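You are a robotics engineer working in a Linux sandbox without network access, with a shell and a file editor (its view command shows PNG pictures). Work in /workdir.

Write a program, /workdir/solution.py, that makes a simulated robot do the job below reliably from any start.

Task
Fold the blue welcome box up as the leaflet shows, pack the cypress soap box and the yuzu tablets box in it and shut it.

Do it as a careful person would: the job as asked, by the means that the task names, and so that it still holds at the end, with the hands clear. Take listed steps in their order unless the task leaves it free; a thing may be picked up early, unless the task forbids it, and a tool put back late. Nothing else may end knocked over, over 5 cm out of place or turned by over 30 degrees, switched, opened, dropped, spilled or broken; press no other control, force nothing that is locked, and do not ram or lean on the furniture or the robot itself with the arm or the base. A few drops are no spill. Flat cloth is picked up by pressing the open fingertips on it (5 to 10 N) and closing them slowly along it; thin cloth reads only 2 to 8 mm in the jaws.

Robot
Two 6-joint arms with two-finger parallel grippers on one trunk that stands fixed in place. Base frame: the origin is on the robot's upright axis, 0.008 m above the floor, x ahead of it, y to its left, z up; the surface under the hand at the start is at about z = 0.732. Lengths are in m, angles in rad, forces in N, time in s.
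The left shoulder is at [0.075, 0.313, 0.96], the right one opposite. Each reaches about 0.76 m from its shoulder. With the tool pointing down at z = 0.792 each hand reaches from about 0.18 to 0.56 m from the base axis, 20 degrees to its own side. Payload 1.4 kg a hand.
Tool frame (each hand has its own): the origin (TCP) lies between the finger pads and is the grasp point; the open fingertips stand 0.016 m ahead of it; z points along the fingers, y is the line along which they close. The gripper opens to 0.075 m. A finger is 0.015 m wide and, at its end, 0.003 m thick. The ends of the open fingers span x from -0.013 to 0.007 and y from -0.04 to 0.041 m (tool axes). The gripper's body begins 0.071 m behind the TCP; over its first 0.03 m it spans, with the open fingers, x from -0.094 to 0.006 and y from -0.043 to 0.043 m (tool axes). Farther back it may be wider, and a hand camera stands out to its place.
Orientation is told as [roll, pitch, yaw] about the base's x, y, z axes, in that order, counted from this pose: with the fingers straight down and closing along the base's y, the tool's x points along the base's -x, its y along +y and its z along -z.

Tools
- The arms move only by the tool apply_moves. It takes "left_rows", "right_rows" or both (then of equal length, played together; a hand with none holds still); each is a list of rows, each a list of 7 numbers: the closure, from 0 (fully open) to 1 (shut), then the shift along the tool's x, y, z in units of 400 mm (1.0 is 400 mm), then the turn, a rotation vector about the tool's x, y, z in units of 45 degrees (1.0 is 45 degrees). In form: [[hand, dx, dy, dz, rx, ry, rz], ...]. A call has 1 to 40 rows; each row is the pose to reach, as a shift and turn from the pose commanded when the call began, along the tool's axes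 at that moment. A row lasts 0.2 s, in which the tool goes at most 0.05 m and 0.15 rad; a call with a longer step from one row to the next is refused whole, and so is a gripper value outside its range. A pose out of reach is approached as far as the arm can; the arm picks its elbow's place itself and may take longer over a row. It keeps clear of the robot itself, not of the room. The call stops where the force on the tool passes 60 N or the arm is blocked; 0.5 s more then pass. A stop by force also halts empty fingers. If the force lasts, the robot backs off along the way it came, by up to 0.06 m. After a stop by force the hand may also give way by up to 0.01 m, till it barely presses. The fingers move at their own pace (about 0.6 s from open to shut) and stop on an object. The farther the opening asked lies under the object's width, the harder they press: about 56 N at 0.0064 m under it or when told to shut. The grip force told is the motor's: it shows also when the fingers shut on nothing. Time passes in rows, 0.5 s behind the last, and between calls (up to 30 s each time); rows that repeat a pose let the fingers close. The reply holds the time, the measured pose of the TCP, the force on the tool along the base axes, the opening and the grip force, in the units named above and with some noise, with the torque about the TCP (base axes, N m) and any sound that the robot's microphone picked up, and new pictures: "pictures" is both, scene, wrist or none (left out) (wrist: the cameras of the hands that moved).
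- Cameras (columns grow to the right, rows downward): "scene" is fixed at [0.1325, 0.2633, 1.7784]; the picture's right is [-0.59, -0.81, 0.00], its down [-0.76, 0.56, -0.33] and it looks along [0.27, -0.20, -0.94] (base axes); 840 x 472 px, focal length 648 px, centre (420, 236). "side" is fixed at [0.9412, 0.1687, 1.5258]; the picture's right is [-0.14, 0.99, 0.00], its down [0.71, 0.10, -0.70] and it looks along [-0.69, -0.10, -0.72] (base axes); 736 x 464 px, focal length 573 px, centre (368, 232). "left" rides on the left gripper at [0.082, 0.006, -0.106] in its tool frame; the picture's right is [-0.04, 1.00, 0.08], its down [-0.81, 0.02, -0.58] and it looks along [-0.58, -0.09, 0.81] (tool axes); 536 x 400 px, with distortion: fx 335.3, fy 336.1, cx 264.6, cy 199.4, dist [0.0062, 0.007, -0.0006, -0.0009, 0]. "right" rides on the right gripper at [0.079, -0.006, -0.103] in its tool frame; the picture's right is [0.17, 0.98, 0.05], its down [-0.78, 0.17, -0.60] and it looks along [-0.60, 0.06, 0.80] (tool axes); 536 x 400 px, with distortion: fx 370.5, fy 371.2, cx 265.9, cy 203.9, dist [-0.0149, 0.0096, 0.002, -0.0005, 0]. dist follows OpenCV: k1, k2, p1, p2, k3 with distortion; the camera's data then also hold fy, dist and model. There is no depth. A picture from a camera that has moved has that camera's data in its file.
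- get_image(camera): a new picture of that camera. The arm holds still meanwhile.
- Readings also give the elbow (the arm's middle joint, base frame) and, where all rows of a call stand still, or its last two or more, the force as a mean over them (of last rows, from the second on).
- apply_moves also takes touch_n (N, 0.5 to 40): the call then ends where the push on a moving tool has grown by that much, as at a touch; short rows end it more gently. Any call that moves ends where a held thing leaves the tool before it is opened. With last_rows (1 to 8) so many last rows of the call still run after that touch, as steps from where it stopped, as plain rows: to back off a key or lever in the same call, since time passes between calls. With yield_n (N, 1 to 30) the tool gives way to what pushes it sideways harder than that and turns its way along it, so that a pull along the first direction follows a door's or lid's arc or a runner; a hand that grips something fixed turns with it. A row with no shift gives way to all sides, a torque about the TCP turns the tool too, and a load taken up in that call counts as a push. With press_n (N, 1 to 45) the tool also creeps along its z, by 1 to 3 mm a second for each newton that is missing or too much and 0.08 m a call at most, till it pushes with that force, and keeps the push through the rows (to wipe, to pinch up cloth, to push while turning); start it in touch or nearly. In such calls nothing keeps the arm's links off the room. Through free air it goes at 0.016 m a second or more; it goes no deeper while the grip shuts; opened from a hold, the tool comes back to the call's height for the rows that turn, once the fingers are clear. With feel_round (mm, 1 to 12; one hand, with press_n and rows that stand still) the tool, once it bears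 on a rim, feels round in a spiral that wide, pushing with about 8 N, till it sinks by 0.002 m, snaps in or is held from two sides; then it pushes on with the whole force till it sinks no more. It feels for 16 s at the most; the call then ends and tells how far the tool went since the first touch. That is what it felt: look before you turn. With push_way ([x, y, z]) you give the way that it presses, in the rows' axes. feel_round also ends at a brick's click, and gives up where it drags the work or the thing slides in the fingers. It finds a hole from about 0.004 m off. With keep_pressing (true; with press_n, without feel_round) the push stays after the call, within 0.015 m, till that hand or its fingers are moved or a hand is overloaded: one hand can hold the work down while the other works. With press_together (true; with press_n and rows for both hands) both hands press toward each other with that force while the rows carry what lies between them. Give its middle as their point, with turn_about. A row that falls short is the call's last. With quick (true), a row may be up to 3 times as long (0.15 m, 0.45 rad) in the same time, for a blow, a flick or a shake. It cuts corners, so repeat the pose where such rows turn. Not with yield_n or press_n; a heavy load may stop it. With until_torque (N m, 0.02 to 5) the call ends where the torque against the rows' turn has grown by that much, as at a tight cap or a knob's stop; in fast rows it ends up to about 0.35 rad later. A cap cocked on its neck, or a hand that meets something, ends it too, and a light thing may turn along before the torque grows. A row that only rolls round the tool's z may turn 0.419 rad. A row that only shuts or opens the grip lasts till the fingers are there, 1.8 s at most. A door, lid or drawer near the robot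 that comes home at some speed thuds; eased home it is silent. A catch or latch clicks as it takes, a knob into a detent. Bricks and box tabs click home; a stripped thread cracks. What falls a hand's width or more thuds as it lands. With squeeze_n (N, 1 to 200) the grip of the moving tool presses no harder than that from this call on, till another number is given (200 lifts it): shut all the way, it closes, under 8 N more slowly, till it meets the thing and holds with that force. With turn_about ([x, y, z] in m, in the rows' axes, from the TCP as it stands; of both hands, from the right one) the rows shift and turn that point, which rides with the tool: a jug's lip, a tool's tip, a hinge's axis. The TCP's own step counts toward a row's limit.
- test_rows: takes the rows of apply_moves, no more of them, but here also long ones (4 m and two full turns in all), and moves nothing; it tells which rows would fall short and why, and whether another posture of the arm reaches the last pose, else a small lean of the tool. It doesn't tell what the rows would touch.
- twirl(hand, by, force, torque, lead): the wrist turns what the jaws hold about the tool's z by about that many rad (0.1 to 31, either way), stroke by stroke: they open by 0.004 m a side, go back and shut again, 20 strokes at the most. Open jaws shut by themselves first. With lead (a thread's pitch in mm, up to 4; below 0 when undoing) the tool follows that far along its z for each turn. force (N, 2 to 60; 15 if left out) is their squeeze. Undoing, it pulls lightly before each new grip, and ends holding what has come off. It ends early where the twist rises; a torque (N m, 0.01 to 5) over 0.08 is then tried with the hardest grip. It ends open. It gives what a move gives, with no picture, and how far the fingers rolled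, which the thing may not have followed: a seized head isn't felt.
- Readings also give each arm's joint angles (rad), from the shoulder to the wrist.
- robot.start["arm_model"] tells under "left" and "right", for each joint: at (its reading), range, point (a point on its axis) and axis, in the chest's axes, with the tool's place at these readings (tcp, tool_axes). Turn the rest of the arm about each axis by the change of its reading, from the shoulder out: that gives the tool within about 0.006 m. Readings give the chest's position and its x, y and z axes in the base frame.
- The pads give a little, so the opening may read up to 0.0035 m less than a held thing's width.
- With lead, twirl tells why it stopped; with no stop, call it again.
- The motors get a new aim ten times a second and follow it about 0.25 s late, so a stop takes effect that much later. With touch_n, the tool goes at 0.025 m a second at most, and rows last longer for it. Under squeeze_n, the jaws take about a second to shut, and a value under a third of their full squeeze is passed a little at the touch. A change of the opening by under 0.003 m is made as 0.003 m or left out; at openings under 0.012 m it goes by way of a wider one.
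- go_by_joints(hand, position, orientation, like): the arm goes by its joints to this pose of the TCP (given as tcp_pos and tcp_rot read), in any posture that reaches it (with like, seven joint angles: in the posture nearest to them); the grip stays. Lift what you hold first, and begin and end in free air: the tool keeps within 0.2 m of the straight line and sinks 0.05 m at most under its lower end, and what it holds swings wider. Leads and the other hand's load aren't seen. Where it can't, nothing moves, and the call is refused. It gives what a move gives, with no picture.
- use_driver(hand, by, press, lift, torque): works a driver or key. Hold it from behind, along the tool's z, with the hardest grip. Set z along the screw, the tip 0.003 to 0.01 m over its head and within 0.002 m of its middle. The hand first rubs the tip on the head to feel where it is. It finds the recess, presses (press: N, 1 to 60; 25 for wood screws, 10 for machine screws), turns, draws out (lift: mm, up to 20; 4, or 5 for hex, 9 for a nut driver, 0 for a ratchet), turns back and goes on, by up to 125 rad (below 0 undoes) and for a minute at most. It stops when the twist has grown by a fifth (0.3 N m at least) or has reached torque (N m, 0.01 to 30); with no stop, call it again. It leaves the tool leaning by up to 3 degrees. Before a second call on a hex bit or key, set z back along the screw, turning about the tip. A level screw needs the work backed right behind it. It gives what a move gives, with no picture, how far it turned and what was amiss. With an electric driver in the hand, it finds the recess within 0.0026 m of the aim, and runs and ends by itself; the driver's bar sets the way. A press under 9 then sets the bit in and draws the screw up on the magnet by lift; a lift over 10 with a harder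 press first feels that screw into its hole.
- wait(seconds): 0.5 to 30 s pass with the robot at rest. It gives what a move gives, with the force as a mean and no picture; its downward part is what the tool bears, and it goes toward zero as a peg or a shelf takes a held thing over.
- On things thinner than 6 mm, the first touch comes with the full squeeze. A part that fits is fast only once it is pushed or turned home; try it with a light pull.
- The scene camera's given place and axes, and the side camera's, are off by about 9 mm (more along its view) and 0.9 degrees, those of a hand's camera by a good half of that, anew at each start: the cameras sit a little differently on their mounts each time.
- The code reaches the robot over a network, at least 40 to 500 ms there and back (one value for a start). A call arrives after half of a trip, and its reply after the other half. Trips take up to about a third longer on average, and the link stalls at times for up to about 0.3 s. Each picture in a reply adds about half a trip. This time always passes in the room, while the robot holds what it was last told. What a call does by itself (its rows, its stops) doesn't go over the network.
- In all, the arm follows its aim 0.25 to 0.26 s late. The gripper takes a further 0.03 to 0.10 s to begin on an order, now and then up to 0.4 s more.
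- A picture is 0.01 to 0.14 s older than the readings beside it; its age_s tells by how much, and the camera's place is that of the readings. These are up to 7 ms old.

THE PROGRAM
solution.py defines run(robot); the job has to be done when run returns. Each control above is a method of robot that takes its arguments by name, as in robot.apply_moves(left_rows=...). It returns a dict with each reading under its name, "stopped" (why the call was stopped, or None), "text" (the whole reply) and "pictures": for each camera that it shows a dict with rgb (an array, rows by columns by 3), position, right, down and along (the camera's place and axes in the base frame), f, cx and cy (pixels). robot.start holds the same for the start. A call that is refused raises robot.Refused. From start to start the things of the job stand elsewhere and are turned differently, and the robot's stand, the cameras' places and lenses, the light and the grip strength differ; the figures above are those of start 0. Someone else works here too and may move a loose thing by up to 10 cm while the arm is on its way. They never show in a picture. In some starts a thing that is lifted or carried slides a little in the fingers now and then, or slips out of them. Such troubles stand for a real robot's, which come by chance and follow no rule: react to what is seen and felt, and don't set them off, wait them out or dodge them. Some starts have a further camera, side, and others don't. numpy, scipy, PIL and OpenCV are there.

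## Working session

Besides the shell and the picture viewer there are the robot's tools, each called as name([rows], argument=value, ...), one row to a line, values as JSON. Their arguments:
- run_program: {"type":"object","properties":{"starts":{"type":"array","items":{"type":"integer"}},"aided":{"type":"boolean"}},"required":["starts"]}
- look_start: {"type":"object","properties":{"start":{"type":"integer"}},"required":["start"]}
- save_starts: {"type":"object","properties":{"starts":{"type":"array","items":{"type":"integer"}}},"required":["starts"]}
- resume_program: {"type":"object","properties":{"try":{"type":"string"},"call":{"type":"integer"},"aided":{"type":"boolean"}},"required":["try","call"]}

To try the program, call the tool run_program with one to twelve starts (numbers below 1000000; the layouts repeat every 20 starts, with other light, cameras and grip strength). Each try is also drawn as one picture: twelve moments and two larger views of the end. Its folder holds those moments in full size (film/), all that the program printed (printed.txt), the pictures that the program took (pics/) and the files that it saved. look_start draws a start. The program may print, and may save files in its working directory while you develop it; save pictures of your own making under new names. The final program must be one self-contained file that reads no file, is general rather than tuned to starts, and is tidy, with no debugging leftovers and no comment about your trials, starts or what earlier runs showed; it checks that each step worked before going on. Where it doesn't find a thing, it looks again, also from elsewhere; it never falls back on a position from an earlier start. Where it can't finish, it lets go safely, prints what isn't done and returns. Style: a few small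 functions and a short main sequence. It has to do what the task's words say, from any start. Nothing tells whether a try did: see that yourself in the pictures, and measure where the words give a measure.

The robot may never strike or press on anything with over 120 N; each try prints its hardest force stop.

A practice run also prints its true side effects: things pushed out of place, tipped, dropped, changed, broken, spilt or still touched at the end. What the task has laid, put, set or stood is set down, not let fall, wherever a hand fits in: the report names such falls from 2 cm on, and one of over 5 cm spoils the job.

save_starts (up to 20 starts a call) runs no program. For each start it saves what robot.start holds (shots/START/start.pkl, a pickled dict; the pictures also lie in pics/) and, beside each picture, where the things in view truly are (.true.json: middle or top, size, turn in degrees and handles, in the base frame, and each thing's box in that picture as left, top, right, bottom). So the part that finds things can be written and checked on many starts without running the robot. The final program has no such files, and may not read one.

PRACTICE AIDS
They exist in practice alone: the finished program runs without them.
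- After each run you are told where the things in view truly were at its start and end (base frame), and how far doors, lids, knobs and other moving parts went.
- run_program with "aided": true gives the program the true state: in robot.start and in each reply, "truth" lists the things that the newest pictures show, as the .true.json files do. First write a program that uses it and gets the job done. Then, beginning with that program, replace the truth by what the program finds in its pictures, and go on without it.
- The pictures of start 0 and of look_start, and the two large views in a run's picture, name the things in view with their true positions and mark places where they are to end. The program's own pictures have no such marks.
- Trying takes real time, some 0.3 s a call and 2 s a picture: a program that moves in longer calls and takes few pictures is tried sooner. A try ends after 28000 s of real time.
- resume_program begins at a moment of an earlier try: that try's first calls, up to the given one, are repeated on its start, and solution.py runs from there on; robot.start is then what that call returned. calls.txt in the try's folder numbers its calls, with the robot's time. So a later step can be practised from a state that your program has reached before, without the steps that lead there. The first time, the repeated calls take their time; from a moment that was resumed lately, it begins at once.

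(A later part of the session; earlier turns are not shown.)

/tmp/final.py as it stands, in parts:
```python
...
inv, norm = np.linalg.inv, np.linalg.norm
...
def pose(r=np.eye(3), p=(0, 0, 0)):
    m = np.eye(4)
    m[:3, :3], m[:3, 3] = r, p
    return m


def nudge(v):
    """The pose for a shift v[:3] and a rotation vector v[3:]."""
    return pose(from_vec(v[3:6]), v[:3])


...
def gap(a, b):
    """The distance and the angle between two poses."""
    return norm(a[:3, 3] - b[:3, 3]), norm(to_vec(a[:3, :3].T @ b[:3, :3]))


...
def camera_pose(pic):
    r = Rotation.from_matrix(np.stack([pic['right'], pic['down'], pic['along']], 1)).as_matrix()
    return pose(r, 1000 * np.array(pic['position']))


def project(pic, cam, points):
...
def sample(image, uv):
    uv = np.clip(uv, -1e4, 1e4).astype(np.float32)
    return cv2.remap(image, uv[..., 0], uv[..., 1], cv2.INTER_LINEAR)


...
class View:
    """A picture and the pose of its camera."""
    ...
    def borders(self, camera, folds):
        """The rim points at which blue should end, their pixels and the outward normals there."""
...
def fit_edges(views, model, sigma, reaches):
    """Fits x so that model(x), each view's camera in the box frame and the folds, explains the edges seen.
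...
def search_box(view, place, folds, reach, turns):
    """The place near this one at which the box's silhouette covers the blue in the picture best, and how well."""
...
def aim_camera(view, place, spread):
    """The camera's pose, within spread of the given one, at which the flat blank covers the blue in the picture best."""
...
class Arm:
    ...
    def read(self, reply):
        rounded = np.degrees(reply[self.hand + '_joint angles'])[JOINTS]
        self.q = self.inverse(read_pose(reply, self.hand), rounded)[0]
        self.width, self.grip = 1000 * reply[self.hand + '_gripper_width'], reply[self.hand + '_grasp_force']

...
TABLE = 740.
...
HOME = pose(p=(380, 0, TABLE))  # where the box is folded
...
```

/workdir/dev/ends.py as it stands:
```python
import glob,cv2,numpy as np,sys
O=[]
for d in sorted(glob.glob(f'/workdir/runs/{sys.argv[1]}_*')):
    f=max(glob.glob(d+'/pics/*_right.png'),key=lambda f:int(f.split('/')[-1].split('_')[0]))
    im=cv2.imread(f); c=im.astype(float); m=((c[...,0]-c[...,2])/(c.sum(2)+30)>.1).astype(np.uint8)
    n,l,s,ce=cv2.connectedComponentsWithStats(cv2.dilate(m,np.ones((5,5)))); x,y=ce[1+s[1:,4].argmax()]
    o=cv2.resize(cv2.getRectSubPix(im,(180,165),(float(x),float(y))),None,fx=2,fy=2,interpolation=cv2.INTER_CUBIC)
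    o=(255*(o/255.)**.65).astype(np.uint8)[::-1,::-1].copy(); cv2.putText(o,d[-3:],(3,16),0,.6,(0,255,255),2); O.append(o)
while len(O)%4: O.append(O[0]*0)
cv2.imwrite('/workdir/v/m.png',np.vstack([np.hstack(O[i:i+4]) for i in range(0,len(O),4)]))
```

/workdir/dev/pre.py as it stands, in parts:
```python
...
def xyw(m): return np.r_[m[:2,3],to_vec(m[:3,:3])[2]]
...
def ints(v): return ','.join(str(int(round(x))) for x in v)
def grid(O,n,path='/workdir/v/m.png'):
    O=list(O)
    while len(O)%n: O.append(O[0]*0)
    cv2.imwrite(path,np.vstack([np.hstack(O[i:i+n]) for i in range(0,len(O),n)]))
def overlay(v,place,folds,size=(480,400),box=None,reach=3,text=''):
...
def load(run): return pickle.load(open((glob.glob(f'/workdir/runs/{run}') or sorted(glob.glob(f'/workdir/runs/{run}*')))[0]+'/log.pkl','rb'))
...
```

```bash
cd /workdir && cat >> dev/pre.py <<'EOF'
def runpic(f):
    d=json.load(open(f[:-4]+'.json')); d['rgb']=cv2.imread(f)[...,::-1].copy(); return d
EOF
cat > /tmp/a.py <<'EOF'
exec(open('/workdir/dev/pre.py').read())
O=[]
for n in ('000','002','005','008'):
    pic=runpic(f'/workdir/runs/106_start231/pics/{n}_scene.png'); v=View(pic,camera_pose(pic))
    place,score=search_box(v,pose(p=(340,0,TABLE)),{},280,range(-70,71,2))
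    cam=inv(place)@aim_camera(v,place,1)
    x,info,count=fit_edges([v],lambda y:([cam@nudge(y)],{}),[15]*3+[3]*3,(14,9,5,3,2))
    print(n,xyw(place),round(score,2),count,len(v.borders(cam@nudge(x),{})[0]),x, gap(place@cam,v.camera))
    v2=View(pic,place@cam@nudge(x))
    O.append(overlay(v2,place,{},text=n))
grid(O,2)
EOF
python3 /tmp/a.py
```

```text
000 [298. 114.   6.] 0.76 92 710 [  4.4   2.  -11.4   0.2   0.1  -0. ] (np.float64(3.5249989792103675), np.float64(0.4590146403300848))
002 [298. 114.   6.] 0.76 97 710 [  6.1   3.3 -11.5   0.3   0.    0. ] (np.float64(3.5249989792103675), np.float64(0.4590146403300848))
005 [298. 114.   6.] 0.76 92 710 [  5.1   2.1 -11.4   0.2   0.1   0.1] (np.float64(3.5249989792103675), np.float64(0.4590146403300848))
008 [298. 112.   6.] 0.45 71 710 [  3.5   1.7 -12.8   0.2   0.1   0. ] (np.float64(3.524998979210359), np.float64(0.4590146403300848))
```

View /workdir/v/m.png

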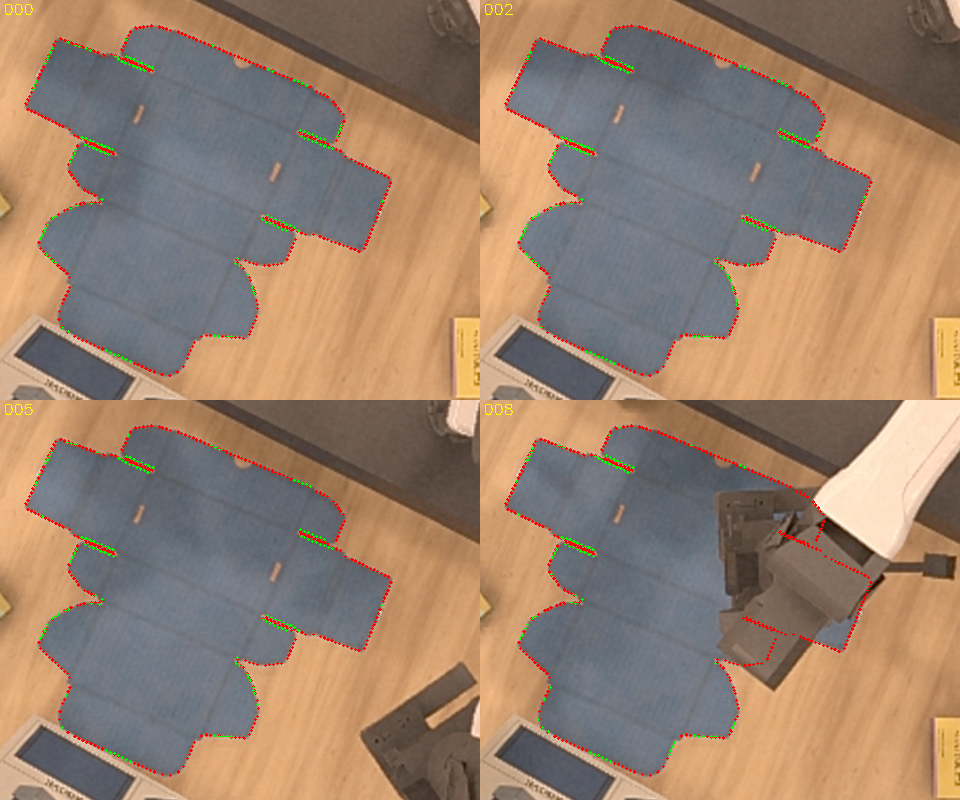

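```bash
cd /workdir && cat > /tmp/b.py <<'EOF'
exec(open('/workdir/dev/pre.py').read())
from multiprocessing import Pool
np.set_printoptions(precision=2)
def one(f):
    pic=runpic(f); v=View(pic,camera_pose(pic))
    place,score=search_box(v,pose(p=(340,0,TABLE)),{},280,range(-70,71,2))
    cam=inv(place)@aim_camera(v,place,1)
    x,info,count=fit_edges([v],lambda y:([cam@nudge(y)],{}),[15]*3+[3]*3,(14,9,5,3,2))
    _,uv,n=v.borders(cam@nudge(x),{})
    st=np.arange(-4,4.1,1); L=uv[:,None]+st[:,None]*n[:,None]
    rgb=sample(pic['rgb'].astype(np.float32),L)
    return f.split('/')[3],score,count/len(uv),np.median(sample(v.blue,L),0),np.median(sample(v.tint,L),0),np.median(rgb[:,0],0),np.median(rgb[:,-1],0)
F={}
for d in sorted(glob.glob('/workdir/runs/*')):
    if os.path.exists(d+'/pics/002_scene.png'): F[int(d.split('start')[1])]=d+'/pics/002_scene.png'
print(len(F))
with Pool(8) as p: R=p.map(one,list(F.values()))
R.sort(key=lambda r:r[2])
for r in R[:10]+R[-3:]: print(r[0],'%.2f %.2f'%r[1:3],r[3],ints(r[4]),'|',ints(r[5]),'|',ints(r[6]))
print(np.array([r[2] for r in R]))
EOF
nproc; time python3 /tmp/b.py
```

```text
2
95
106_start231 0.76 0.14 [ 0.99  0.87  0.36 -0.66 -1.   -1.   -1.   -1.   -1.  ] 15,15,9,-11,-47,-81,-97,-102,-103 | 70,75,84 | 163,103,74
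106_start212 0.70 0.52 [ 1.    1.    0.99  0.57 -0.36 -0.87 -1.   -1.   -1.  ] 48,48,43,24,-9,-25,-44,-32,-21 | 74,103,123 | 97,106,84
061_start13 0.82 0.54 [ 1.    1.    0.99  0.51 -0.32 -0.81 -1.   -1.   -1.  ] 54,54,49,25,-8,-47,-72,-79,-80 | 68,98,123 | 162,123,92
106_start213 0.82 0.58 [ 1.    1.    0.96  0.4  -0.53 -0.93 -1.   -1.   -1.  ] 40,40,35,16,-13,-40,-58,-66,-66 | 68,81,105 | 135,102,76
081_start45 0.81 0.60 [ 1.    1.    0.97  0.5  -0.34 -0.87 -1.   -1.   -1.  ] 60,57,48,24,-11,-53,-78,-88,-91 | 72,94,132 | 168,122,91
098_start53 0.87 0.62 [ 1.    1.    0.99  0.59 -0.21 -0.71 -0.99 -1.   -1.  ] 40,40,36,20,-7,-28,-42,-47,-48 | 61,78,99 | 120,95,88
071_start26 0.86 0.62 [ 1.    1.    0.98  0.51 -0.42 -0.87 -1.   -1.   -1.  ] 54,53,48,24,-15,-47,-66,-72,-70 | 93,118,146 | 140,124,90
103_start100 0.87 0.62 [ 1.    1.    1.    0.65 -0.3  -0.88 -1.   -1.   -1.  ] 45,45,42,25,-7,-43,-64,-69,-70 | 58,86,104 | 136,108,73
098_start72 0.85 0.62 [ 1.    1.    1.    0.6  -0.14 -0.8  -1.   -1.   -1.  ] 47,47,44,26,-4,-43,-63,-67,-68 | 60,80,108 | 159,121,101
105_start112 0.78 0.63 [ 1.    1.    0.99  0.56 -0.34 -0.88 -1.   -1.   -1.  ] 52,51,45,24,-8,-48,-72,-79,-80 | 59,88,112 | 140,114,69
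071_start38 0.90 0.83 [ 1.    1.    0.95  0.27 -0.79 -1.   -1.   -1.   -1.  ] 45,44,38,14,-34,-85,-112,-118,-119 | 72,84,117 | 176,118,67
105_start117 0.93 0.84 [ 1.    1.    0.96  0.3  -0.72 -1.   -1.   -1.   -1.  ] 39,38,33,12,-28,-72,-94,-100,-101 | 61,81,101 | 165,121,70
062_start7 0.94 0.85 [ 1.    1.    0.96  0.33 -0.69 -1.   -1.   -1.   -1.  ] 42,41,35,14,-27,-72,-93,-98,-100 | 65,93,107 | 164,120,72
[0.14 0.52 0.54 0.58 0.6  0.62 0.62 0.62 0.62 0.63 0.63 0.65 0.66 0.66 0.66 0.67 0.67 0.68 0.7  0.72 0.74 0.75 0.76 0.76 0.76 0.77 0.77 0.77 0.77 0.77 0.77 0.77 0.77 0.78 0.78 0.78 0.78 0.78 0.78
 0.78 0.78 0.78 0.78 0.78 0.78 0.78 0.78 0.79 0.79 0.79 0.79 0.79 0.79 0.79 0.79 0.79 0.79 0.79 0.79 0.79 0.79 0.79 0.79 0.79 0.79 0.79 0.79 0.8  0.8  0.8  0.8  0.8  0.8  0.8  0.8  0.8  0.8  0.81
 0.81 0.81 0.81 0.81 0.81 0.81 0.81 0.81 0.82 0.82 0.82 0.82 0.83 0.83 0.83 0.84 0.85]
real	0m38.700s
user	1m14.548s
sys	0m1.148s
```

```bash
cd /workdir && cat > /tmp/c.py <<'EOF'
exec(open('/workdir/dev/pre.py').read())
np.set_printoptions(precision=2)
F={}
for d in sorted(glob.glob('/workdir/runs/*')):
    if os.path.exists(d+'/pics/002_scene.png') and len(glob.glob(d+'/pics/*.png'))>4: F[int(d.split('start')[1])]=d
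R=[]
for k,d in F.items():
    row=[k]
    for cam in ('scene','left','right'):
        fs=sorted(glob.glob(d+f'/pics/0??_{cam}.png')); f=fs[min(len(fs)-1,1 if cam=='scene' else 5)]
        s=cv2.GaussianBlur(runpic(f)['rgb'].astype(np.float32),(0,0),2); cold=(s[...,2]-s[...,0])/(s.sum(2)+30)
        m=cv2.erode(np.uint8(cold>.0),np.ones((9,9)))>0
        m&=cold>.5*np.percentile(cold,99)
        c=np.median(s[m],0) if m.sum()>200 else np.ones(3)*np.nan
        row+=[c[2]/c[0]]
        if cam=='scene':
            pic=runpic(f); g=np.median(sample(s,project(pic,camera_pose(pic),np.array([[(x,y,740) for x in range(20,90,5) for y in range(-200,200,10)]])))[0],0); base=g[2]/g[0]
    R.append(row+[base,row[1]/base])
R=np.array(R)
for j in (1,2,3):
    o=np.argsort(R[:,j]); print(R[o[:6]]); print(np.nanpercentile(R[:,j],(5,25,50,75,95,100)))
print(np.nanpercentile(R[:,4],(0,5,25,50,75,95,100)),np.nanpercentile(R[:,5],(0,5,25,50,75,95,100)))
EOF
python3 /tmp/c.py; grep -n "def surfaces" -A16 src/f_items.py; grep -n "\.blue\|\.bare\|\.tint\|\['rgb'\]\|View(" src/*.py | grep -v "^src/c_see"; sed -n '/^def survey/,$p' src/e_rig.py
```

```text
[[231.     1.24   1.65    nan   0.6    2.07]
 [227.     1.54   1.75   1.63   0.78   1.98]
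 [  1.     1.55   1.71   1.61   0.82   1.9 ]
 [ 25.     1.56   1.8    1.65   0.79   1.97]
 [105.     1.57   1.9    1.72   0.76   2.08]
 [ 40.     1.59   1.59   1.54   0.78   2.03]]
[1.58 1.66 1.76 1.85 1.98 2.05]
[[ 45.     1.83   1.34   1.78   0.8    2.29]
 [  3.     1.87   1.42   1.9    1.     1.87]
 [ 13.     1.78   1.44   1.44   0.63   2.83]
 [108.     1.62   1.49   1.58   0.65   2.51]
 [ 14.     1.67   1.5    1.64   0.78   2.13]
 [ 22.     1.62   1.51   1.81   0.87   1.85]]
[1.5  1.64 1.73 1.8  1.9  2.25]
[[ 62.     1.62   1.57   1.33   0.75   2.15]
 [ 50.     1.74   1.58   1.41   0.74   2.36]
 [ 13.     1.78   1.44   1.44   0.63   2.83]
 [109.     1.76   1.74   1.47   0.86   2.04]
 [ 32.     1.59   1.67   1.48   0.8    1.99]
 [113.     1.64   1.52   1.48   0.9    1.82]]
[1.48 1.64 1.73 1.83 1.97 2.18]
[0.6  0.71 0.78 0.83 0.87 0.96 1.12] [1.77 1.86 2.   2.09 2.2  2.46 2.83]
9:def surfaces(view):
10-    """A picture's colours on a log scale, how much each pixel looks like wood, and how much like a pale carton."""
11-    rgb = view.pic['rgb'].astype(np.float32)
12-    light = rgb.sum(2) + 30
13-    wood = np.clip((-view.tint / light - .06) / .04, 0, 1)
14-    pale = np.clip(5 * light / np.average(light, weights=wood + 1e-6) - 2, 0, 1) * (view.blue < .6)
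15-    return np.log(rgb + 30), wood, pale.astype(np.float32)
16-
17-
18-def edge_maps(image):
19-    """How clearly an edge runs across the rows, and across the columns, at each cell of an image."""
20-    down, right = (norm(cv2.Sobel(cv2.blur(image, size), cv2.CV_32F, *order), axis=2) / 8
21-                   for size, order in (((3, 1), (0, 1)), ((1, 3), (1, 0))))
22-    return [np.maximum(a - 2 * b - .01, 0) / (a + .02) for a, b in ((down, right), (right, down))]
23-
24-
25-def item_scores(view, maps, frame, grid):
src/d_arm.py:98:        uv = project(self.lens, tip @ self.eye, points) / self.lens['rgb'].shape[1::-1]
src/d_arm.py:137:            fit = fit_camera(View(pic, place @ camera(x, q, bracket)), place, (1, 4) if len(fits) > 3 else (1, 4, 12))
src/e_rig.py:149:        return View(pic, self.scene if camera == 'scene' else self.arms[camera].camera(pic))
src/f_items.py:11:    rgb = view.pic['rgb'].astype(np.float32)
src/f_items.py:13:    wood = np.clip((-view.tint / light - .06) / .04, 0, 1)
src/f_items.py:14:    pale = np.clip(5 * light / np.average(light, weights=wood + 1e-6) - 2, 0, 1) * (view.blue < .6)
def survey(rig, hand):
    """Pictures of the blank from a hand's camera at each of SURVEY's yaws, leans and heights."""
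    arm, rim, sightings = rig.arms[hand], carry(rig.place, RIM), []
    for yaw, out, back, z in SURVEY:
        ways = [at(x - HOME[0, 3], y, z, yaw, out, back, width=OPEN)
                for x in range(240, 450, 40) for y in range(-120, 330, 40) if np.hypot(x, y) < 450]
        ways.sort(key=lambda w: -rig.sees(hand, w, rim))
        way = next((w for w in ways if rig.room(hand, w) > 8), None)
        if way:
            rig.go(hand, way, hold=2)
            pic = rig.view(hand).pic
            sightings.append((arm.q + arm.bend(arm.q), arm.bracket(pic), pic))
    rig.go(hand, [at(-60, 250, 190, yaw=20, width=OPEN), AWAY])
    return sightings


def calibrate(rig):
    """Finds the blank and measures both arms' errors against it."""
    for _ in range(3):
        find_blank(rig)
        fits = {hand: arm.calibrate(survey(rig, hand), rig.place) for hand, arm in rig.arms.items()}
        now = track_box([rig.view('scene')], rig.place, {}, [])[0]
        if all(fits.values()) and gap(now, rig.place)[0] < 2:
            break
    else:
        raise Trouble('the arms could not be measured against the box')
    for hand, arm in rig.arms.items():
        arm.offsets, arm.base, arm.mount = fits[hand]
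    tip = HOME @ at(-60, 0, 50)[0]
    read = [arm.row(mirrored(hand, tip), np.zeros(4), arm.q).tool[:2, 3] for hand, arm in rig.arms.items()]
    centred = pose(p=(*np.mean(read, 0) - tip[:2, 3], 0))
    rig.place, rig.scene = centred @ rig.place, centred @ rig.scene
    for arm in rig.arms.values():
        arm.base = centred @ arm.base
        arm.told = arm.told._replace(tip=arm.tip())/tmp/c.py:17: RuntimeWarning: invalid value encountered in scalar divide
  pic=runpic(f); g=np.median(sample(s,project(pic,camera_pose(pic),np.array([[(x,y,740) for x in range(20,90,5) for y in range(-200,200,10)]])))[0],0); base=g[2]/g[0]
```

save_starts(starts=[231,300,301,302,303,304,305,306,307,308,309,310,311,312,313,314,315,316,317,318])

```text
shots/231: start.pkl, pics/000_scene.true.json, pics/000_right.true.json, pics/000_left.true.json, pics/000_side.true.json
shots/300: start.pkl, pics/000_scene.true.json, pics/000_right.true.json, pics/000_left.true.json, pics/000_side.true.json
shots/301: start.pkl, pics/000_scene.true.json, pics/000_right.true.json, pics/000_left.true.json, pics/000_side.true.json
shots/302: start.pkl, pics/000_scene.true.json, pics/000_right.true.json, pics/000_left.true.json, pics/000_side.true.json
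shots/303: start.pkl, pics/000_scene.true.json, pics/000_right.true.json, pics/000_left.true.json, pics/000_side.true.json
shots/304: start.pkl, pics/000_scene.true.json, pics/000_right.true.json, pics/000_left.true.json, pics/000_side.true.json
shots/305: start.pkl, pics/000_scene.true.json, pics/000_right.true.json, pics/000_left.true.json, pics/000_side.true.json
shots/306: start.pkl, pics/000_scene.true.json, pics/000_right.true.json, pics/000_left.true.json, pics/000_side.true.json
shots/307: start.pkl, pics/000_scene.true.json, pics/000_right.true.json, pics/000_left.true.json, pics/000_side.true.json
shots/308: start.pkl, pics/000_scene.true.json, pics/000_right.true.json, pics/000_left.true.json, pics/000_side.true.json
shots/309: start.pkl, pics/000_scene.true.json, pics/000_right.true.json, pics/000_left.true.json, pics/000_side.true.json
shots/310: start.pkl, pics/000_scene.true.json, pics/000_right.true.json, pics/000_left.true.json, pics/000_side.true.json
shots/311: start.pkl, pics/000_scene.true.json, pics/000_right.true.json, pics/000_left.true.json, pics/000_side.true.json
shots/312: start.pkl, pics/000_scene.true.json, pics/000_right.true.json, pics/000_left.true.json, pics/000_side.true.json
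shots/313: start.pkl, pics/000_scene.true.json, pics/000_right.true.json, pics/000_left.true.json, pics/000_side.true.json
shots/314: start.pkl, pics/000_scene.true.json, pics/000_right.true.json, pics/000_left.true.json, pics/000_side.true.json
shots/315: start.pkl, pics/000_scene.true.json, pics/000_right.true.json, pics/000_left.true.json, pics/000_side.true.json
shots/316: start.pkl, pics/000_scene.true.json, pics/000_right.true.json, pics/000_left.true.json, pics/000_side.true.json
shots/317: start.pkl, pics/000_scene.true.json, pics/000_right.true.json, pics/000_left.true.json, pics/000_side.true.json
shots/318: start.pkl, pics/000_scene.true.json, pics/000_right.true.json, pics/000_left.true.json, pics/000_side.true.json
```

save_starts(starts=[320,321,322,323,324,325,326,327,328,329,330,331,332,333,334,335,336,337,338,339])

```text
shots/320: start.pkl, pics/000_scene.true.json, pics/000_right.true.json, pics/000_left.true.json, pics/000_side.true.json
shots/321: start.pkl, pics/000_scene.true.json, pics/000_right.true.json, pics/000_left.true.json, pics/000_side.true.json
shots/322: start.pkl, pics/000_scene.true.json, pics/000_right.true.json, pics/000_left.true.json, pics/000_side.true.json
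shots/323: start.pkl, pics/000_scene.true.json, pics/000_right.true.json, pics/000_left.true.json, pics/000_side.true.json
shots/324: start.pkl, pics/000_scene.true.json, pics/000_right.true.json, pics/000_left.true.json, pics/000_side.true.json
shots/325: start.pkl, pics/000_scene.true.json, pics/000_right.true.json, pics/000_left.true.json, pics/000_side.true.json
shots/326: start.pkl, pics/000_scene.true.json, pics/000_right.true.json, pics/000_left.true.json, pics/000_side.true.json
shots/327: start.pkl, pics/000_scene.true.json, pics/000_right.true.json, pics/000_left.true.json, pics/000_side.true.json
shots/328: start.pkl, pics/000_scene.true.json, pics/000_right.true.json, pics/000_left.true.json, pics/000_side.true.json
shots/329: start.pkl, pics/000_scene.true.json, pics/000_right.true.json, pics/000_left.true.json, pics/000_side.true.json
shots/330: start.pkl, pics/000_scene.true.json, pics/000_right.true.json, pics/000_left.true.json, pics/000_side.true.json
shots/331: start.pkl, pics/000_scene.true.json, pics/000_right.true.json, pics/000_left.true.json, pics/000_side.true.json
shots/332: start.pkl, pics/000_scene.true.json, pics/000_right.true.json, pics/000_left.true.json, pics/000_side.true.json
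shots/333: start.pkl, pics/000_scene.true.json, pics/000_right.true.json, pics/000_left.true.json, pics/000_side.true.json
shots/334: start.pkl, pics/000_scene.true.json, pics/000_right.true.json, pics/000_left.true.json, pics/000_side.true.json
shots/335: start.pkl, pics/000_scene.true.json, pics/000_right.true.json, pics/000_left.true.json, pics/000_side.true.json
shots/336: start.pkl, pics/000_scene.true.json, pics/000_right.true.json, pics/000_left.true.json, pics/000_side.true.json
shots/337: start.pkl, pics/000_scene.true.json, pics/000_right.true.json, pics/000_left.true.json, pics/000_side.true.json
shots/338: start.pkl, pics/000_scene.true.json, pics/000_right.true.json, pics/000_left.true.json, pics/000_side.true.json
shots/339: start.pkl, pics/000_scene.true.json, pics/000_right.true.json, pics/000_left.true.json, pics/000_side.true.json
```

save_starts(starts=[340,341,342,343,344,345,346,347,348,349,350,351,352,353,354,355,356,357,358,359])

```text
shots/340: start.pkl, pics/000_scene.true.json, pics/000_right.true.json, pics/000_left.true.json, pics/000_side.true.json
shots/341: start.pkl, pics/000_scene.true.json, pics/000_right.true.json, pics/000_left.true.json, pics/000_side.true.json
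shots/342: start.pkl, pics/000_scene.true.json, pics/000_right.true.json, pics/000_left.true.json, pics/000_side.true.json
shots/343: start.pkl, pics/000_scene.true.json, pics/000_right.true.json, pics/000_left.true.json, pics/000_side.true.json
shots/344: start.pkl, pics/000_scene.true.json, pics/000_right.true.json, pics/000_left.true.json, pics/000_side.true.json
shots/345: start.pkl, pics/000_scene.true.json, pics/000_right.true.json, pics/000_left.true.json, pics/000_side.true.json
shots/346: start.pkl, pics/000_scene.true.json, pics/000_right.true.json, pics/000_left.true.json, pics/000_side.true.json
shots/347: start.pkl, pics/000_scene.true.json, pics/000_right.true.json, pics/000_left.true.json, pics/000_side.true.json
shots/348: start.pkl, pics/000_scene.true.json, pics/000_right.true.json, pics/000_left.true.json, pics/000_side.true.json
shots/349: start.pkl, pics/000_scene.true.json, pics/000_right.true.json, pics/000_left.true.json, pics/000_side.true.json
shots/350: start.pkl, pics/000_scene.true.json, pics/000_right.true.json, pics/000_left.true.json, pics/000_side.true.json
shots/351: start.pkl, pics/000_scene.true.json, pics/000_right.true.json, pics/000_left.true.json, pics/000_side.true.json
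shots/352: start.pkl, pics/000_scene.true.json, pics/000_right.true.json, pics/000_left.true.json, pics/000_side.true.json
shots/353: start.pkl, pics/000_scene.true.json, pics/000_right.true.json, pics/000_left.true.json, pics/000_side.true.json
shots/354: start.pkl, pics/000_scene.true.json, pics/000_right.true.json, pics/000_left.true.json, pics/000_side.true.json
shots/355: start.pkl, pics/000_scene.true.json, pics/000_right.true.json, pics/000_left.true.json, pics/000_side.true.json
shots/356: start.pkl, pics/000_scene.true.json, pics/000_right.true.json, pics/000_left.true.json, pics/000_side.true.json
shots/357: start.pkl, pics/000_scene.true.json, pics/000_right.true.json, pics/000_left.true.json, pics/000_side.true.json
shots/358: start.pkl, pics/000_scene.true.json, pics/000_right.true.json, pics/000_left.true.json, pics/000_side.true.json
shots/359: start.pkl, pics/000_scene.true.json, pics/000_right.true.json, pics/000_left.true.json, pics/000_side.true.json
```

save_starts(starts=[360,361,362,363,364,365,366,367,368,369,370,371,372,373,374,375,376,377,378,379])

```text
shots/360: start.pkl, pics/000_scene.true.json, pics/000_right.true.json, pics/000_left.true.json, pics/000_side.true.json
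shots/361: start.pkl, pics/000_scene.true.json, pics/000_right.true.json, pics/000_left.true.json, pics/000_side.true.json
shots/362: start.pkl, pics/000_scene.true.json, pics/000_right.true.json, pics/000_left.true.json, pics/000_side.true.json
shots/363: start.pkl, pics/000_scene.true.json, pics/000_right.true.json, pics/000_left.true.json, pics/000_side.true.json
shots/364: start.pkl, pics/000_scene.true.json, pics/000_right.true.json, pics/000_left.true.json, pics/000_side.true.json
shots/365: start.pkl, pics/000_scene.true.json, pics/000_right.true.json, pics/000_left.true.json, pics/000_side.true.json
shots/366: start.pkl, pics/000_scene.true.json, pics/000_right.true.json, pics/000_left.true.json, pics/000_side.true.json
shots/367: start.pkl, pics/000_scene.true.json, pics/000_right.true.json, pics/000_left.true.json, pics/000_side.true.json
shots/368: start.pkl, pics/000_scene.true.json, pics/000_right.true.json, pics/000_left.true.json, pics/000_side.true.json
shots/369: start.pkl, pics/000_scene.true.json, pics/000_right.true.json, pics/000_left.true.json, pics/000_side.true.json
shots/370: start.pkl, pics/000_scene.true.json, pics/000_right.true.json, pics/000_left.true.json, pics/000_side.true.json
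shots/371: start.pkl, pics/000_scene.true.json, pics/000_right.true.json, pics/000_left.true.json, pics/000_side.true.json
shots/372: start.pkl, pics/000_scene.true.json, pics/000_right.true.json, pics/000_left.true.json, pics/000_side.true.json
shots/373: start.pkl, pics/000_scene.true.json, pics/000_right.true.json, pics/000_left.true.json, pics/000_side.true.json
shots/374: start.pkl, pics/000_scene.true.json, pics/000_right.true.json, pics/000_left.true.json, pics/000_side.true.json
shots/375: start.pkl, pics/000_scene.true.json, pics/000_right.true.json, pics/000_left.true.json, pics/000_side.true.json
shots/376: start.pkl, pics/000_scene.true.json, pics/000_right.true.json, pics/000_left.true.json, pics/000_side.true.json
shots/377: start.pkl, pics/000_scene.true.json, pics/000_right.true.json, pics/000_left.true.json, pics/000_side.true.json
shots/378: start.pkl, pics/000_scene.true.json, pics/000_right.true.json, pics/000_left.true.json, pics/000_side.true.json
shots/379: start.pkl, pics/000_scene.true.json, pics/000_right.true.json, pics/000_left.true.json, pics/000_side.true.json
```

```bash
cd /workdir; python3 dev/ends.py 106; sed -n '/def calibrate/,$p' src/d_arm.py; sed -n '/^def look_closely/,/^def best_grasp/p' src/*.py; grep -n "def bare_table" -A14 src/*.py
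```

```text
    def calibrate(self, sightings, place):
        """Fits the joints' offsets, the base and the camera's mount to pictures of the flat blank."""
        def camera(x, q, bracket):
            return nudge(x[6:12]) @ inv(place) @ self.forward(q + x[:6])[0] @ bracket @ nudge(x[12:])

        def misses(x):
            slips = [(weight, inv(seen) @ camera(x, q, bracket)) for q, bracket, seen, weight in fits]
            return np.concatenate([weight @ np.r_[m[:3, 3], to_vec(m[:3, :3])] for weight, m in slips])

        x, fits = np.zeros(18), []
        for q, bracket, pic in sightings:
            fit = fit_camera(View(pic, place @ camera(x, q, bracket)), place, (1, 4) if len(fits) > 3 else (1, 4, 12))
            if fit:
                spread = .64 * inv(fit[1]) + np.diag([.3] * 3 + [.08] * 3) ** 2
                fits.append((q, bracket, fit[0], np.linalg.cholesky(inv(spread)).T))
                x, _ = solve(misses, ERRORS, 3 if len(fits) > 4 else 100, x)
        if len(fits) < 6 or np.median(np.abs(misses(x))) > 2:
            return None
        return x[:6], place @ nudge(x[6:12]) @ inv(place), nudge(x[12:])
def look_closely(rig, hand, item, ways, reach):
    """Finds a small box anew from the first of these waypoints that shows all of it, drawn back as far as that needs."""
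    corners = carry(item.place, list(product((-52, 52), (-32, 32), (0, HEIGHT))))
    ways = [shifted(way, *back * way[0][:2, 0], 0) for back in range(0, 61, 10) for way in ways]
    rig.go(hand, max(ways, key=lambda way: (min(3, rig.room(hand, way)), rig.sees(hand, way, corners))), hold=1)
    found = find_items(rig.view(hand), item.place[:3, 3], reach)
    if not found:
        raise Trouble('a small box is no longer where it was')
    return found[0]


def take(rig, hand, item):
    """Grips a small box across its width, looking at it twice on the way down; gives the hand's lean."""
    x, y = item.place[:2, 3] - SHOULDER * (1, SIDE[hand])
    rig.frame = pose(rz(np.degrees(np.arctan2(y, x))), item.place[:3, 3])
    high = [at(-45 - 1.5 * lean, 0, 130, yaw=0, lean=lean, width=OPEN) for lean in (0, 10, 20, 30)]
    item = look_closely(rig, hand, item, high, 120)
    item = look_closely(rig, hand, item, [at(0, 0, 60, width=OPEN, **best_grasp(rig, hand, item))], 25)
    grasp = best_grasp(rig, hand, item)
    rig.go(hand, [at(0, 0, z, width=OPEN, **grasp) for z in (60, 5)], step=15)
    if item.size[0] < 1.7 * item.size[1]:  # the stubby soap box is solid and heavy
        rig.go(hand, opened(rig.here(hand), 0), hold=6, squeeze_n=8)
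    else:
        grip_gently(rig, hand)
    carry_to(rig, hand, [at(0, 0, 26, **grasp)])
    return grasp['lean']


def grip_gently(rig, hand):
    """Narrows the jaws bit by bit till they hold, each time from afar, as their own steps would crush a carton."""
    for width in np.arange(51.5, 38, -.1):
        rig.go(hand, opened(rig.here(hand), width + 6), hold=1, squeeze_n=200)
        rig.go(hand, opened(rig.here(hand), width), hold=2, squeeze_n=3)
        if rig.arms[hand].grip > 2.3:
            return


def carry_to(rig, hand, ways, step=25.):
    rig.go(hand, [opened(way, rig.arms[hand].told.effort[0]) for way in ways], step=step)
    if not rig.arms[hand].holds_item():
        raise Trouble('a small box is not in the jaws')


def set_down(rig, hand, way):
    """Lowers what the hand holds till it rests, and lets it go."""
    carry_to(rig, hand, [shifted(way, 0, 0, 12), way] + [pushing(way, 0, 0, -2)] * 3, step=12)
    loose = opened(way, rig.arms[hand].width + 7)
    rig.go(hand, [loose] * 4 + [shifted(loose, 0, 0, 90)], step=20, squeeze_n=200)


def flat_goal(rig):
    """Where the flat blank is to lie: as near to HOME as the leaflet, which stands somewhere behind it, surely allows."""
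    ways = np.array([rz(deg)[:, 0] for deg in range(-22, 23, 2)]).T
    behind = np.maximum((np.vstack(outlines(rig.place, {})) @ ways).max(0), 530)
    room = (behind - (np.vstack(outlines(np.eye(4), {})) @ ways).max(0)) / ways[0]
    return min(HOME[0, 3], room.min())


def work_area(rig, x):
    """How far each cell of MAP is from where the blank and the hands will pass."""
    free = np.ones(MAP.shape[:2], np.uint8)
    for s in np.linspace(0, 1, 12):
        for p in outlines(between(rig.place, pose(p=(x, 0, TABLE)), s), {}):
            cv2.fillConvexPoly(free, cells(p), 0)
    for near, far, side in ((x - 110, 480, 200), (x - 55, 435, 215), (325, 375, 260), (x, max(x + 261, 575), 135)):
        cv2.fillConvexPoly(free, cells(np.array([(near, -side, 0), (near, side, 0), (far, side, 0), (far, -side, 0)])), 0)
    return CELL * cv2.distanceTransform(free, cv2.DIST_L2, 5)


def in_the_way(item, area, margin):
    points = [(a * item.size[0], b * item.size[1], 0) for a in (-.5, 0, .5) for b in (-.5, .5)]
    columns, rows = cells(carry(item.place, points)).T
    return area[rows, columns].min() < margin


def bare_table(view, distance):
    """How far each cell of MAP is from the table's rim and from other things than the small box at that distance."""
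    colours, wood, pale = (cv2.blur(view.from_above(m, TABLE), (3, 3)) for m in surfaces(view))
    ring, table = (distance > 60) & (distance < 90), wood * pale > .3
    if table[ring].mean() < .3:
        return np.zeros_like(wood)
    change = colours - np.median(colours[ring & table], 0)
    steep = cv2.morphologyEx(colours, cv2.MORPH_GRADIENT, np.ones((3, 3))).max(2)
    odd = ((np.ptp(change, axis=2) > .2) | (np.abs(change.mean(2)) > .4) | (steep > .1)) & (distance > 62)
    _, marks, sizes, _ = cv2.connectedComponentsWithStats(np.uint8(odd))
    room = CELL * cv2.distanceTransform(np.uint8(~odd | (sizes[marks, cv2.CC_STAT_AREA] < 150)), cv2.DIST_L2, 5)
    _, patches = cv2.connectedComponents(np.uint8(room > 12))
    return room * (patches == patches.flat[distance.argmin()])


def free_spot(rig, hand, item, area):
    """A place near a small box that is clear of everything and of the work area, and easy to reach."""
    distance, reach = (norm(MAP[..., :2] - p, axis=2) for p in (item.place[:2, 3], SHOULDER * (1, SIDE[hand])))
    room = np.maximum(*(bare_table(rig.view(camera), distance) for camera in ('scene', hand)))
    clearance = cv2.erode(np.minimum(room, area), np.ones(np.int32(item.size / CELL)))
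    merit = np.minimum(clearance, 30) - 100 * (clearance < 12) - distance / 20 - np.maximum(np.abs(reach - 370) - 110, 0) / 4
    if merit.max() < -20:
        raise Trouble('there is no free place for a small box that is in the way')
    return pose(p=MAP.reshape(-1, 3)[merit.argmax()] + (0, 0, TABLE))


def set_aside(rig, item, area):
    hand = nearer_hand(item)
    spot, lean = free_spot(rig, hand, item, area), take(rig, hand, item)
    rig.frame = spot
    carry_to(rig, hand, [at(0, 0, 24, yaw=0, lean=lean)])
    set_down(rig, hand, at(0, 0, 5, yaw=0, lean=lean))


def make_room(rig):
    """Sets the small boxes aside where they are in the way."""
    rig.goal = flat_goal(rig)
    area = work_area(rig, rig.goal)
    for margin in range(13, 0, -2):
        items = [item for item in spot_items(rig, 2) if in_the_way(item, area, margin)]
        if not items:
            rig.park()
            rig.look()
            return
        attempt(rig, set_aside, items[0], area)
    raise Trouble('a small box stays in the way')


def put_in(rig, item, level):
    """Lays a small box in the tray, on so many others; the hand leans back, so that the wrist clears the open lid."""
    hand = nearer_hand(item)
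    lean = take(rig, hand, item)
    rig.frame = rig.place
    carry_to(rig, hand, [at(20, 310, 30, yaw=-20, lean=lean), at(-25, 235, 30, lean=lean)])
    rig.look(hands=[])
    carry_to(rig, hand, [at(0, y, 92, lean=lean, back=14) for y in (200, 0)])
    set_down(rig, hand, at(12, 0, CARD + 11 + level * HEIGHT, lean=lean, back=14))
    rig.go(hand, shifted(rig.here(hand), -15, 150, 20))


def contents(rig):
    """The colour in the middle of the tray, apart from its brightness."""
    view = rig.view('scene')
    points = carry(rig.place, [[(x, y, 25) for x in range(-10, 31, 2) for y in range(-30, 31, 2)]])
    colour = np.median(sample(surfaces(view)[0], project(view.pic, view.camera, points))[0], 0)
    return colour - colour.mean()


def pack(rig):
    packed = 0
    for _ in range(8):
        item = min(spot_items(rig, 2 - packed), key=lambda i: i.size[0])
        before = contents(rig)
        attempt(rig, put_in, item, packed)
        rig.look()
        packed += int(norm(contents(rig) - before) > .12)
        if packed == 2:
            return
    raise Trouble('a small box could not be put in')


# ---------------------------------------------------------------- shutting

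def riding(panel, folds, way):
    """A waypoint whose pose is given over the flat blank, carried along with a panel."""
    return panel_poses({**TRAY, **folds})[panel] @ way[0], way[1]


def fold_wing(rig, hand):
    """Sweeps a wing round with one finger and pinches it toward the lid, which the other finger backs."""
    def way(deg, force=0., inset=0.):
        reach = np.interp(deg, (60, 130), (125, 120)) - inset
        point, normal = on('left wing', {**TRAY, 'left wing': deg}, 163, reach, -2.5)
        width = np.interp(deg, (90, 135), (60, 55.5 - point[0]))
        return at(*point, out=60, width=width, spot=(-5, -width / 2, 0), push=force * normal * (deg > now - 10))

    now = rig.folds[hand + ' wing']
    grip_front(rig, OTHER[hand])
    rig.go(hand, [shifted(way(-25), -30, 90, 30), shifted(way(-25), 0, 40, 15), way(-25)])
    for arc in ((0, 15, 30, 45), (60, 75, 90), (105, 120, 135)):
        rig.go(hand, [way(deg, np.interp(deg, (45, 105, 120, 135), (5, 3, 3, 2))) for deg in arc])
    rig.go(hand, [way(150, 1), way(167)], hold=20)
    rig.go(hand, [way(deg, 0, 7) for deg in (145, 130, 115, 100, 80)])
    rig.go(hand, [shifted(way(80), 0, 60, 20), PARK])
    free_front(rig, OTHER[hand])


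def fold_tuck(rig, hand):
    """Takes the tuck flap by its faces and turns it over."""
    def way(deg, lid=0., reach=22., width=0.):
        return riding('tuck', {'tuck': deg, 'lid': lid}, at(209 + reach, 30, 0, out=20, back=-90, width=width))

    now = rig.folds['tuck'], rig.folds['lid']
    rig.go(hand, [shifted(way(*now, 40, 50), 0, 120, 10), way(*now, 40, 50), way(*now, 22, 50)])
    rig.go(hand, way(*now, 22, 16), hold=2)
    rig.go(hand, way(*now), hold=3, squeeze_n=30)
    rig.go(hand, [way(deg, -deg / 7.5) for deg in np.linspace(now[0] + 10, 95, 8)], hold=20)
    rig.go(hand, [way(deg, (58 - deg) / 2.9) for deg in np.linspace(95, 58, 4)], hold=1)
    rig.go(hand, [way(58, 0, 22, 30)] * 3 + [way(58, 0, 70, 30), way(20, 0, 70, 30)], squeeze_n=200)


def ridge_way(lid, tuck, slack=0., down=0., ahead=0., reach=36.):
    """The open jaws astride the fold between the lid and the tuck flap, with a fingertip on each."""
    near = on('tuck', {'tuck': tuck}, 209 + reach, 10, -CARD / 2)[0] - (0, 0, CARD / 2)
    tilt = np.interp(lid, (0, 25), (np.interp(tuck, (60, 110), (-5, 5)), 30))
    width = (near[2] + CARD / 2) / cos(tilt) + slack
    return riding('lid', {'lid': lid},
                  at(*near, out=20, back=-89 - tilt, width=width, spot=(6.5, -width / 2, 0), push=(ahead, 0, -down)))


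def felt_folds(rig, hand):
    """The angles of the lid and the tuck flap, from where the fingertips touch them."""
    def bearing(tip, x, lid):
        ahead, _, up = tip - on('lid', {**TRAY, 'lid': lid}, x, 0, 0)[0]
        return 90 + np.degrees(np.arctan2(-up, -ahead) + CARD / 2 / np.hypot(up, ahead))

    arm = rig.arms[hand]
    near, far = carry(rig.own(hand, arm.tip()), [(6.5, s * arm.width / 2, 0) for s in (-1, 1)])
    lid = bearing(far, 109.5, 0)
    return lid, bearing(near, 209, lid) - lid


def lower_ridge(rig, hand):
    """Leads the lid down by its ridge till the tuck flap is in; the push sets the one's angle, the opening the other's."""
    lid, drag, pinch = 4., 0., 0.
    for _ in range(24):
        tuck = np.interp(lid, (12, 32), (105, 116))
        way = ridge_way(lid, tuck, 0, np.interp(lid, (0, 60), (5, 3)) + drag * sin(lid), 2 * sin(lid) - drag * cos(lid))
        rig.go(hand, opened(way, way[1][0] - pinch))
        felt = felt_folds(rig, hand)
        if felt[0] > 66 or lid > 70:
            return
        if lid >= 20:
            drag, pinch = np.clip((drag, pinch) + np.subtract((lid, tuck), felt) * (.15, .3), (-2, 0), (14, 12))
        lid = np.clip(felt[0] + 13, lid, lid + np.interp(lid, (12, 20, 44, 60), (8, 6, 6, 4)))  # waits for a lid that sticks
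    raise Trouble('the lid does not come down')


def lid_way(deg, force=0., width=65., tilt=0.):
    """The far fingertip on the lid."""
    point, normal = on('lid', {**TRAY, 'lid': deg}, 175.5, 10, -2)
    return at(*point, out=20, back=tilt, width=width, spot=(6.5, width / 2, 0), push=force * normal)


def hold_side(rig, hand):
    """Presses the box on the table by the top of a side wall, out of the lid's way; lightly first, in case of a miss."""
    for y in (89.5, 86.5, 92.5):
        top = at(0, y, 61, yaw=0, out=40, width=OPEN, spot=(0, -OPEN / 2, 0))
        hold(rig, hand, pushing(top, 0, 0, -9))
        if rig.trail(hand)[2] < 7:
            rig.go(hand, [pushing(top, 0, 0, -force) for force in range(12, 29, 2)])
            rig.look(hands=[OTHER[hand]])
            return
        let_go(rig, hand)
    raise Trouble('the finger does not find the top of the side wall')


def open_lid(rig, hand):
    """Pushes a lid whose tuck flap has missed back up, and beyond, so that it stays upright."""
    def way(lid):
        edge = on('tuck', {**TRAY, 'lid': lid, 'tuck': rig.folds['tuck']}, 261, 10, 0)[0]
        return at(*edge - (3, 0, 14), out=20, push=(2, 0, 0))

    hold_side(rig, OTHER[hand])
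    ways = [way(lid) for lid in np.linspace(rig.folds['lid'] + 5, -42, 12)]
    rig.go(hand, [shifted(ways[0], -30, 0, z) for z in (70, 0)])
    rig.go(hand, ways, hold=20)
    rig.go(hand, [*ways[:-6:-1], shifted(ways[-5], -90, 0, 20), PARK])
    let_go(rig, OTHER[hand])


def press_lid(rig, hand, *approach):
    """Presses the lid home, once its tuck flap is in."""
    rig.go(hand, [*approach, lid_way(90, 5)])
    rig.go(hand, lid_way(90, 12), hold=30)
    rig.go(hand, [shifted(lid_way(90), 0, 0, z) for z in (0, 15)], step=4)
    rig.go(hand, shifted(lid_way(90), 0, 0, 100))


def close_lid(rig, hand):
    """Brings the lid down with the tuck flap bent in, so that it passes behind the front wall."""
    hold_side(rig, OTHER[hand])
    if rig.folds['tuck'] < 40:
        fold_tuck(rig, hand)
    else:
        rig.go(hand, shifted(ridge_way(0, 30, 35), 0, 120, 30))
    rig.go(hand, ridge_way(0, 30, 35, reach=40))
    rig.go(hand, [ridge_way(0, deg, 12, 5, 1) for deg in (60, 75, 90)])
    lower_ridge(rig, hand)
    rig.go(hand, lid_way(73, 3, 38, 28), step=1)
    rig.go(hand, lid_way(76, 4, 44, 15), step=1)
    rig.go(hand, lid_way(82, 4), step=1.5)
    press_lid(rig, hand)
    let_go(rig, OTHER[hand])


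def shut(rig):
    states = [{'lid': lid, 'tuck': tuck} for lid in range(-9, 94, 3) for tuck in (0, 40, 55, 70, min(105, 178 - lid))]
    for _ in range(5):
        if rig.folds['lid'] < 20:
            for hand in HANDS:
                crease(rig, hand + ' wing', 89, 78, fold_wing, hand)
            attempt(rig, close_lid, 'right')
        elif rig.folds['lid'] < 62:
            attempt(rig, open_lid, 'right')
        else:
            attempt(rig, press_lid, 'right', shifted(lid_way(90), 0, 0, 100))
        rig.look(states)
        if rig.folds['lid'] > 86:
            return
    raise Trouble(f"the lid stands open by {90 - rig.folds['lid']:.0f} degrees")


# ---------------------------------------------------------------- the job

STEPS = [('finding the box', calibrate), ('making room', make_room), ('raising the front and back walls', raise_walls),
         ('folding the ears in', fold_ears), ('rolling the side walls', roll_sides), ('packing', pack),
         ('shutting the lid', shut)]


def run(robot):
    rig = Rig(robot)
    for n, (_, step) in enumerate(STEPS):
        try:
            step(rig)
        except (Trouble, robot.Refused) as trouble:
            print(f"Stopped, since {trouble}. Not done: {', '.join(name for name, _ in STEPS[n:])}.")
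            with suppress(Trouble, robot.Refused):
                rig.retreat()
            return
    print('The box is folded, packed and shut.')
src/h_pack.py:96:def bare_table(view, distance):
src/h_pack.py-97-    """How far each cell of MAP is from the table's rim and from other things than the small box at that distance."""
src/h_pack.py-98-    colours, wood, pale = (cv2.blur(view.from_above(m, TABLE), (3, 3)) for m in surfaces(view))
src/h_pack.py-99-    ring, table = (distance > 60) & (distance < 90), wood * pale > .3
src/h_pack.py-100-    if table[ring].mean() < .3:
src/h_pack.py-101-        return np.zeros_like(wood)
src/h_pack.py-102-    change = colours - np.median(colours[ring & table], 0)
src/h_pack.py-103-    steep = cv2.morphologyEx(colours, cv2.MORPH_GRADIENT, np.ones((3, 3))).max(2)
src/h_pack.py-104-    odd = ((np.ptp(change, axis=2) > .2) | (np.abs(change.mean(2)) > .4) | (steep > .1)) & (distance > 62)
src/h_pack.py-105-    _, marks, sizes, _ = cv2.connectedComponentsWithStats(np.uint8(odd))
src/h_pack.py-106-    room = CELL * cv2.distanceTransform(np.uint8(~odd | (sizes[marks, cv2.CC_STAT_AREA] < 150)), cv2.DIST_L2, 5)
src/h_pack.py-107-    _, patches = cv2.connectedComponents(np.uint8(room > 12))
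src/h_pack.py-108-    return room * (patches == patches.flat[distance.argmin()])
src/h_pack.py-109-
src/h_pack.py-110-Traceback (most recent call last):
  File "/workdir/dev/ends.py", line 6, in <module>
    n,l,s,ce=cv2.connectedComponentsWithStats(cv2.dilate(m,np.ones((5,5)))); x,y=ce[1+s[1:,4].argmax()]
                                                                                      ~~~~~~~~~~~~~~^^
ValueError: attempt to get argmax of an empty sequence
```

View /workdir/v/m.png

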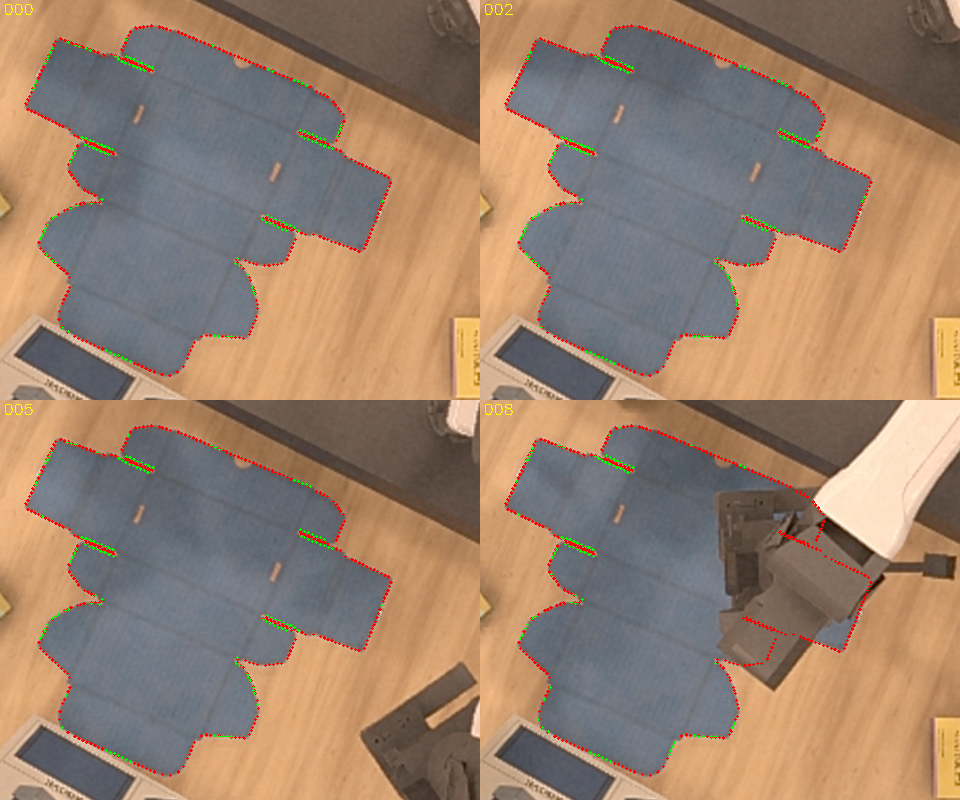

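```bash
cd /workdir && sed -i "s|^    f=max(glob|    if len(glob.glob(d+'/pics/*_right.png'))<5: continue\n    f=max(glob|" dev/ends.py && python3 dev/ends.py 106 && cat > dev/tray.py <<'EOF'
# tray.py RUN from to : scene crops round HOME for calls in range
exec(open('/workdir/dev/pre.py').read())
O=[]
for a in sys.argv[1:]:
    run,lo,hi=a.split(':')
    for f in sorted(glob.glob(f'/workdir/runs/{run}/pics/*_scene.png')):
        n=int(f.split('/')[-1].split('_')[0])
        if int(lo)<=n<=int(hi):
            p=runpic(f); uv=project(p,camera_pose(p),np.array([(380,0,770),(380,150,770)])); r=1.15*norm(uv[1]-uv[0]); s=100/r
            o=cv2.warpAffine(p['rgb'][...,::-1],np.array([[s,0,100-s*uv[0,0]],[0,s,100-s*uv[0,1]]]),(200,200),flags=cv2.INTER_CUBIC)
            o=(255*(o/255.)**.7).astype(np.uint8); cv2.putText(o,f'{run[-3:]} {n}',(3,14),0,.5,(0,255,255),1); O.append(o)
grid(O,6,'/workdir/v/t.png')
EOF
ls runs/106_start218/pics/*_scene.png | sed 's/.*\///;s/_.*//' | tr '\n' ' '; echo; ls runs/106_start219/pics/*_scene.png | sed 's/.*\///;s/_.*//' | tr '\n' ' '; python3 dev/tray.py 106_start218:330:600 106_start219:400:579
```

```text
000 002 066 068 073 096 108 122 140 151 164 183 205 220 235 250 265 276 286 306 313 320 328 346 353 357 360 369 375 378 380 383 442 446 449 451 454 530 534 537 539 542 603 609 612 617 629 636 648 654 685 
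000 002 067 069 072 141 146 174 185 199 211 226 237 250 262 280 302 317 332 347 362 373 383 400 407 415 423 440 447 451 454 463 469 472 474 477 538 544 547 552 564 571 583 589 619 
```

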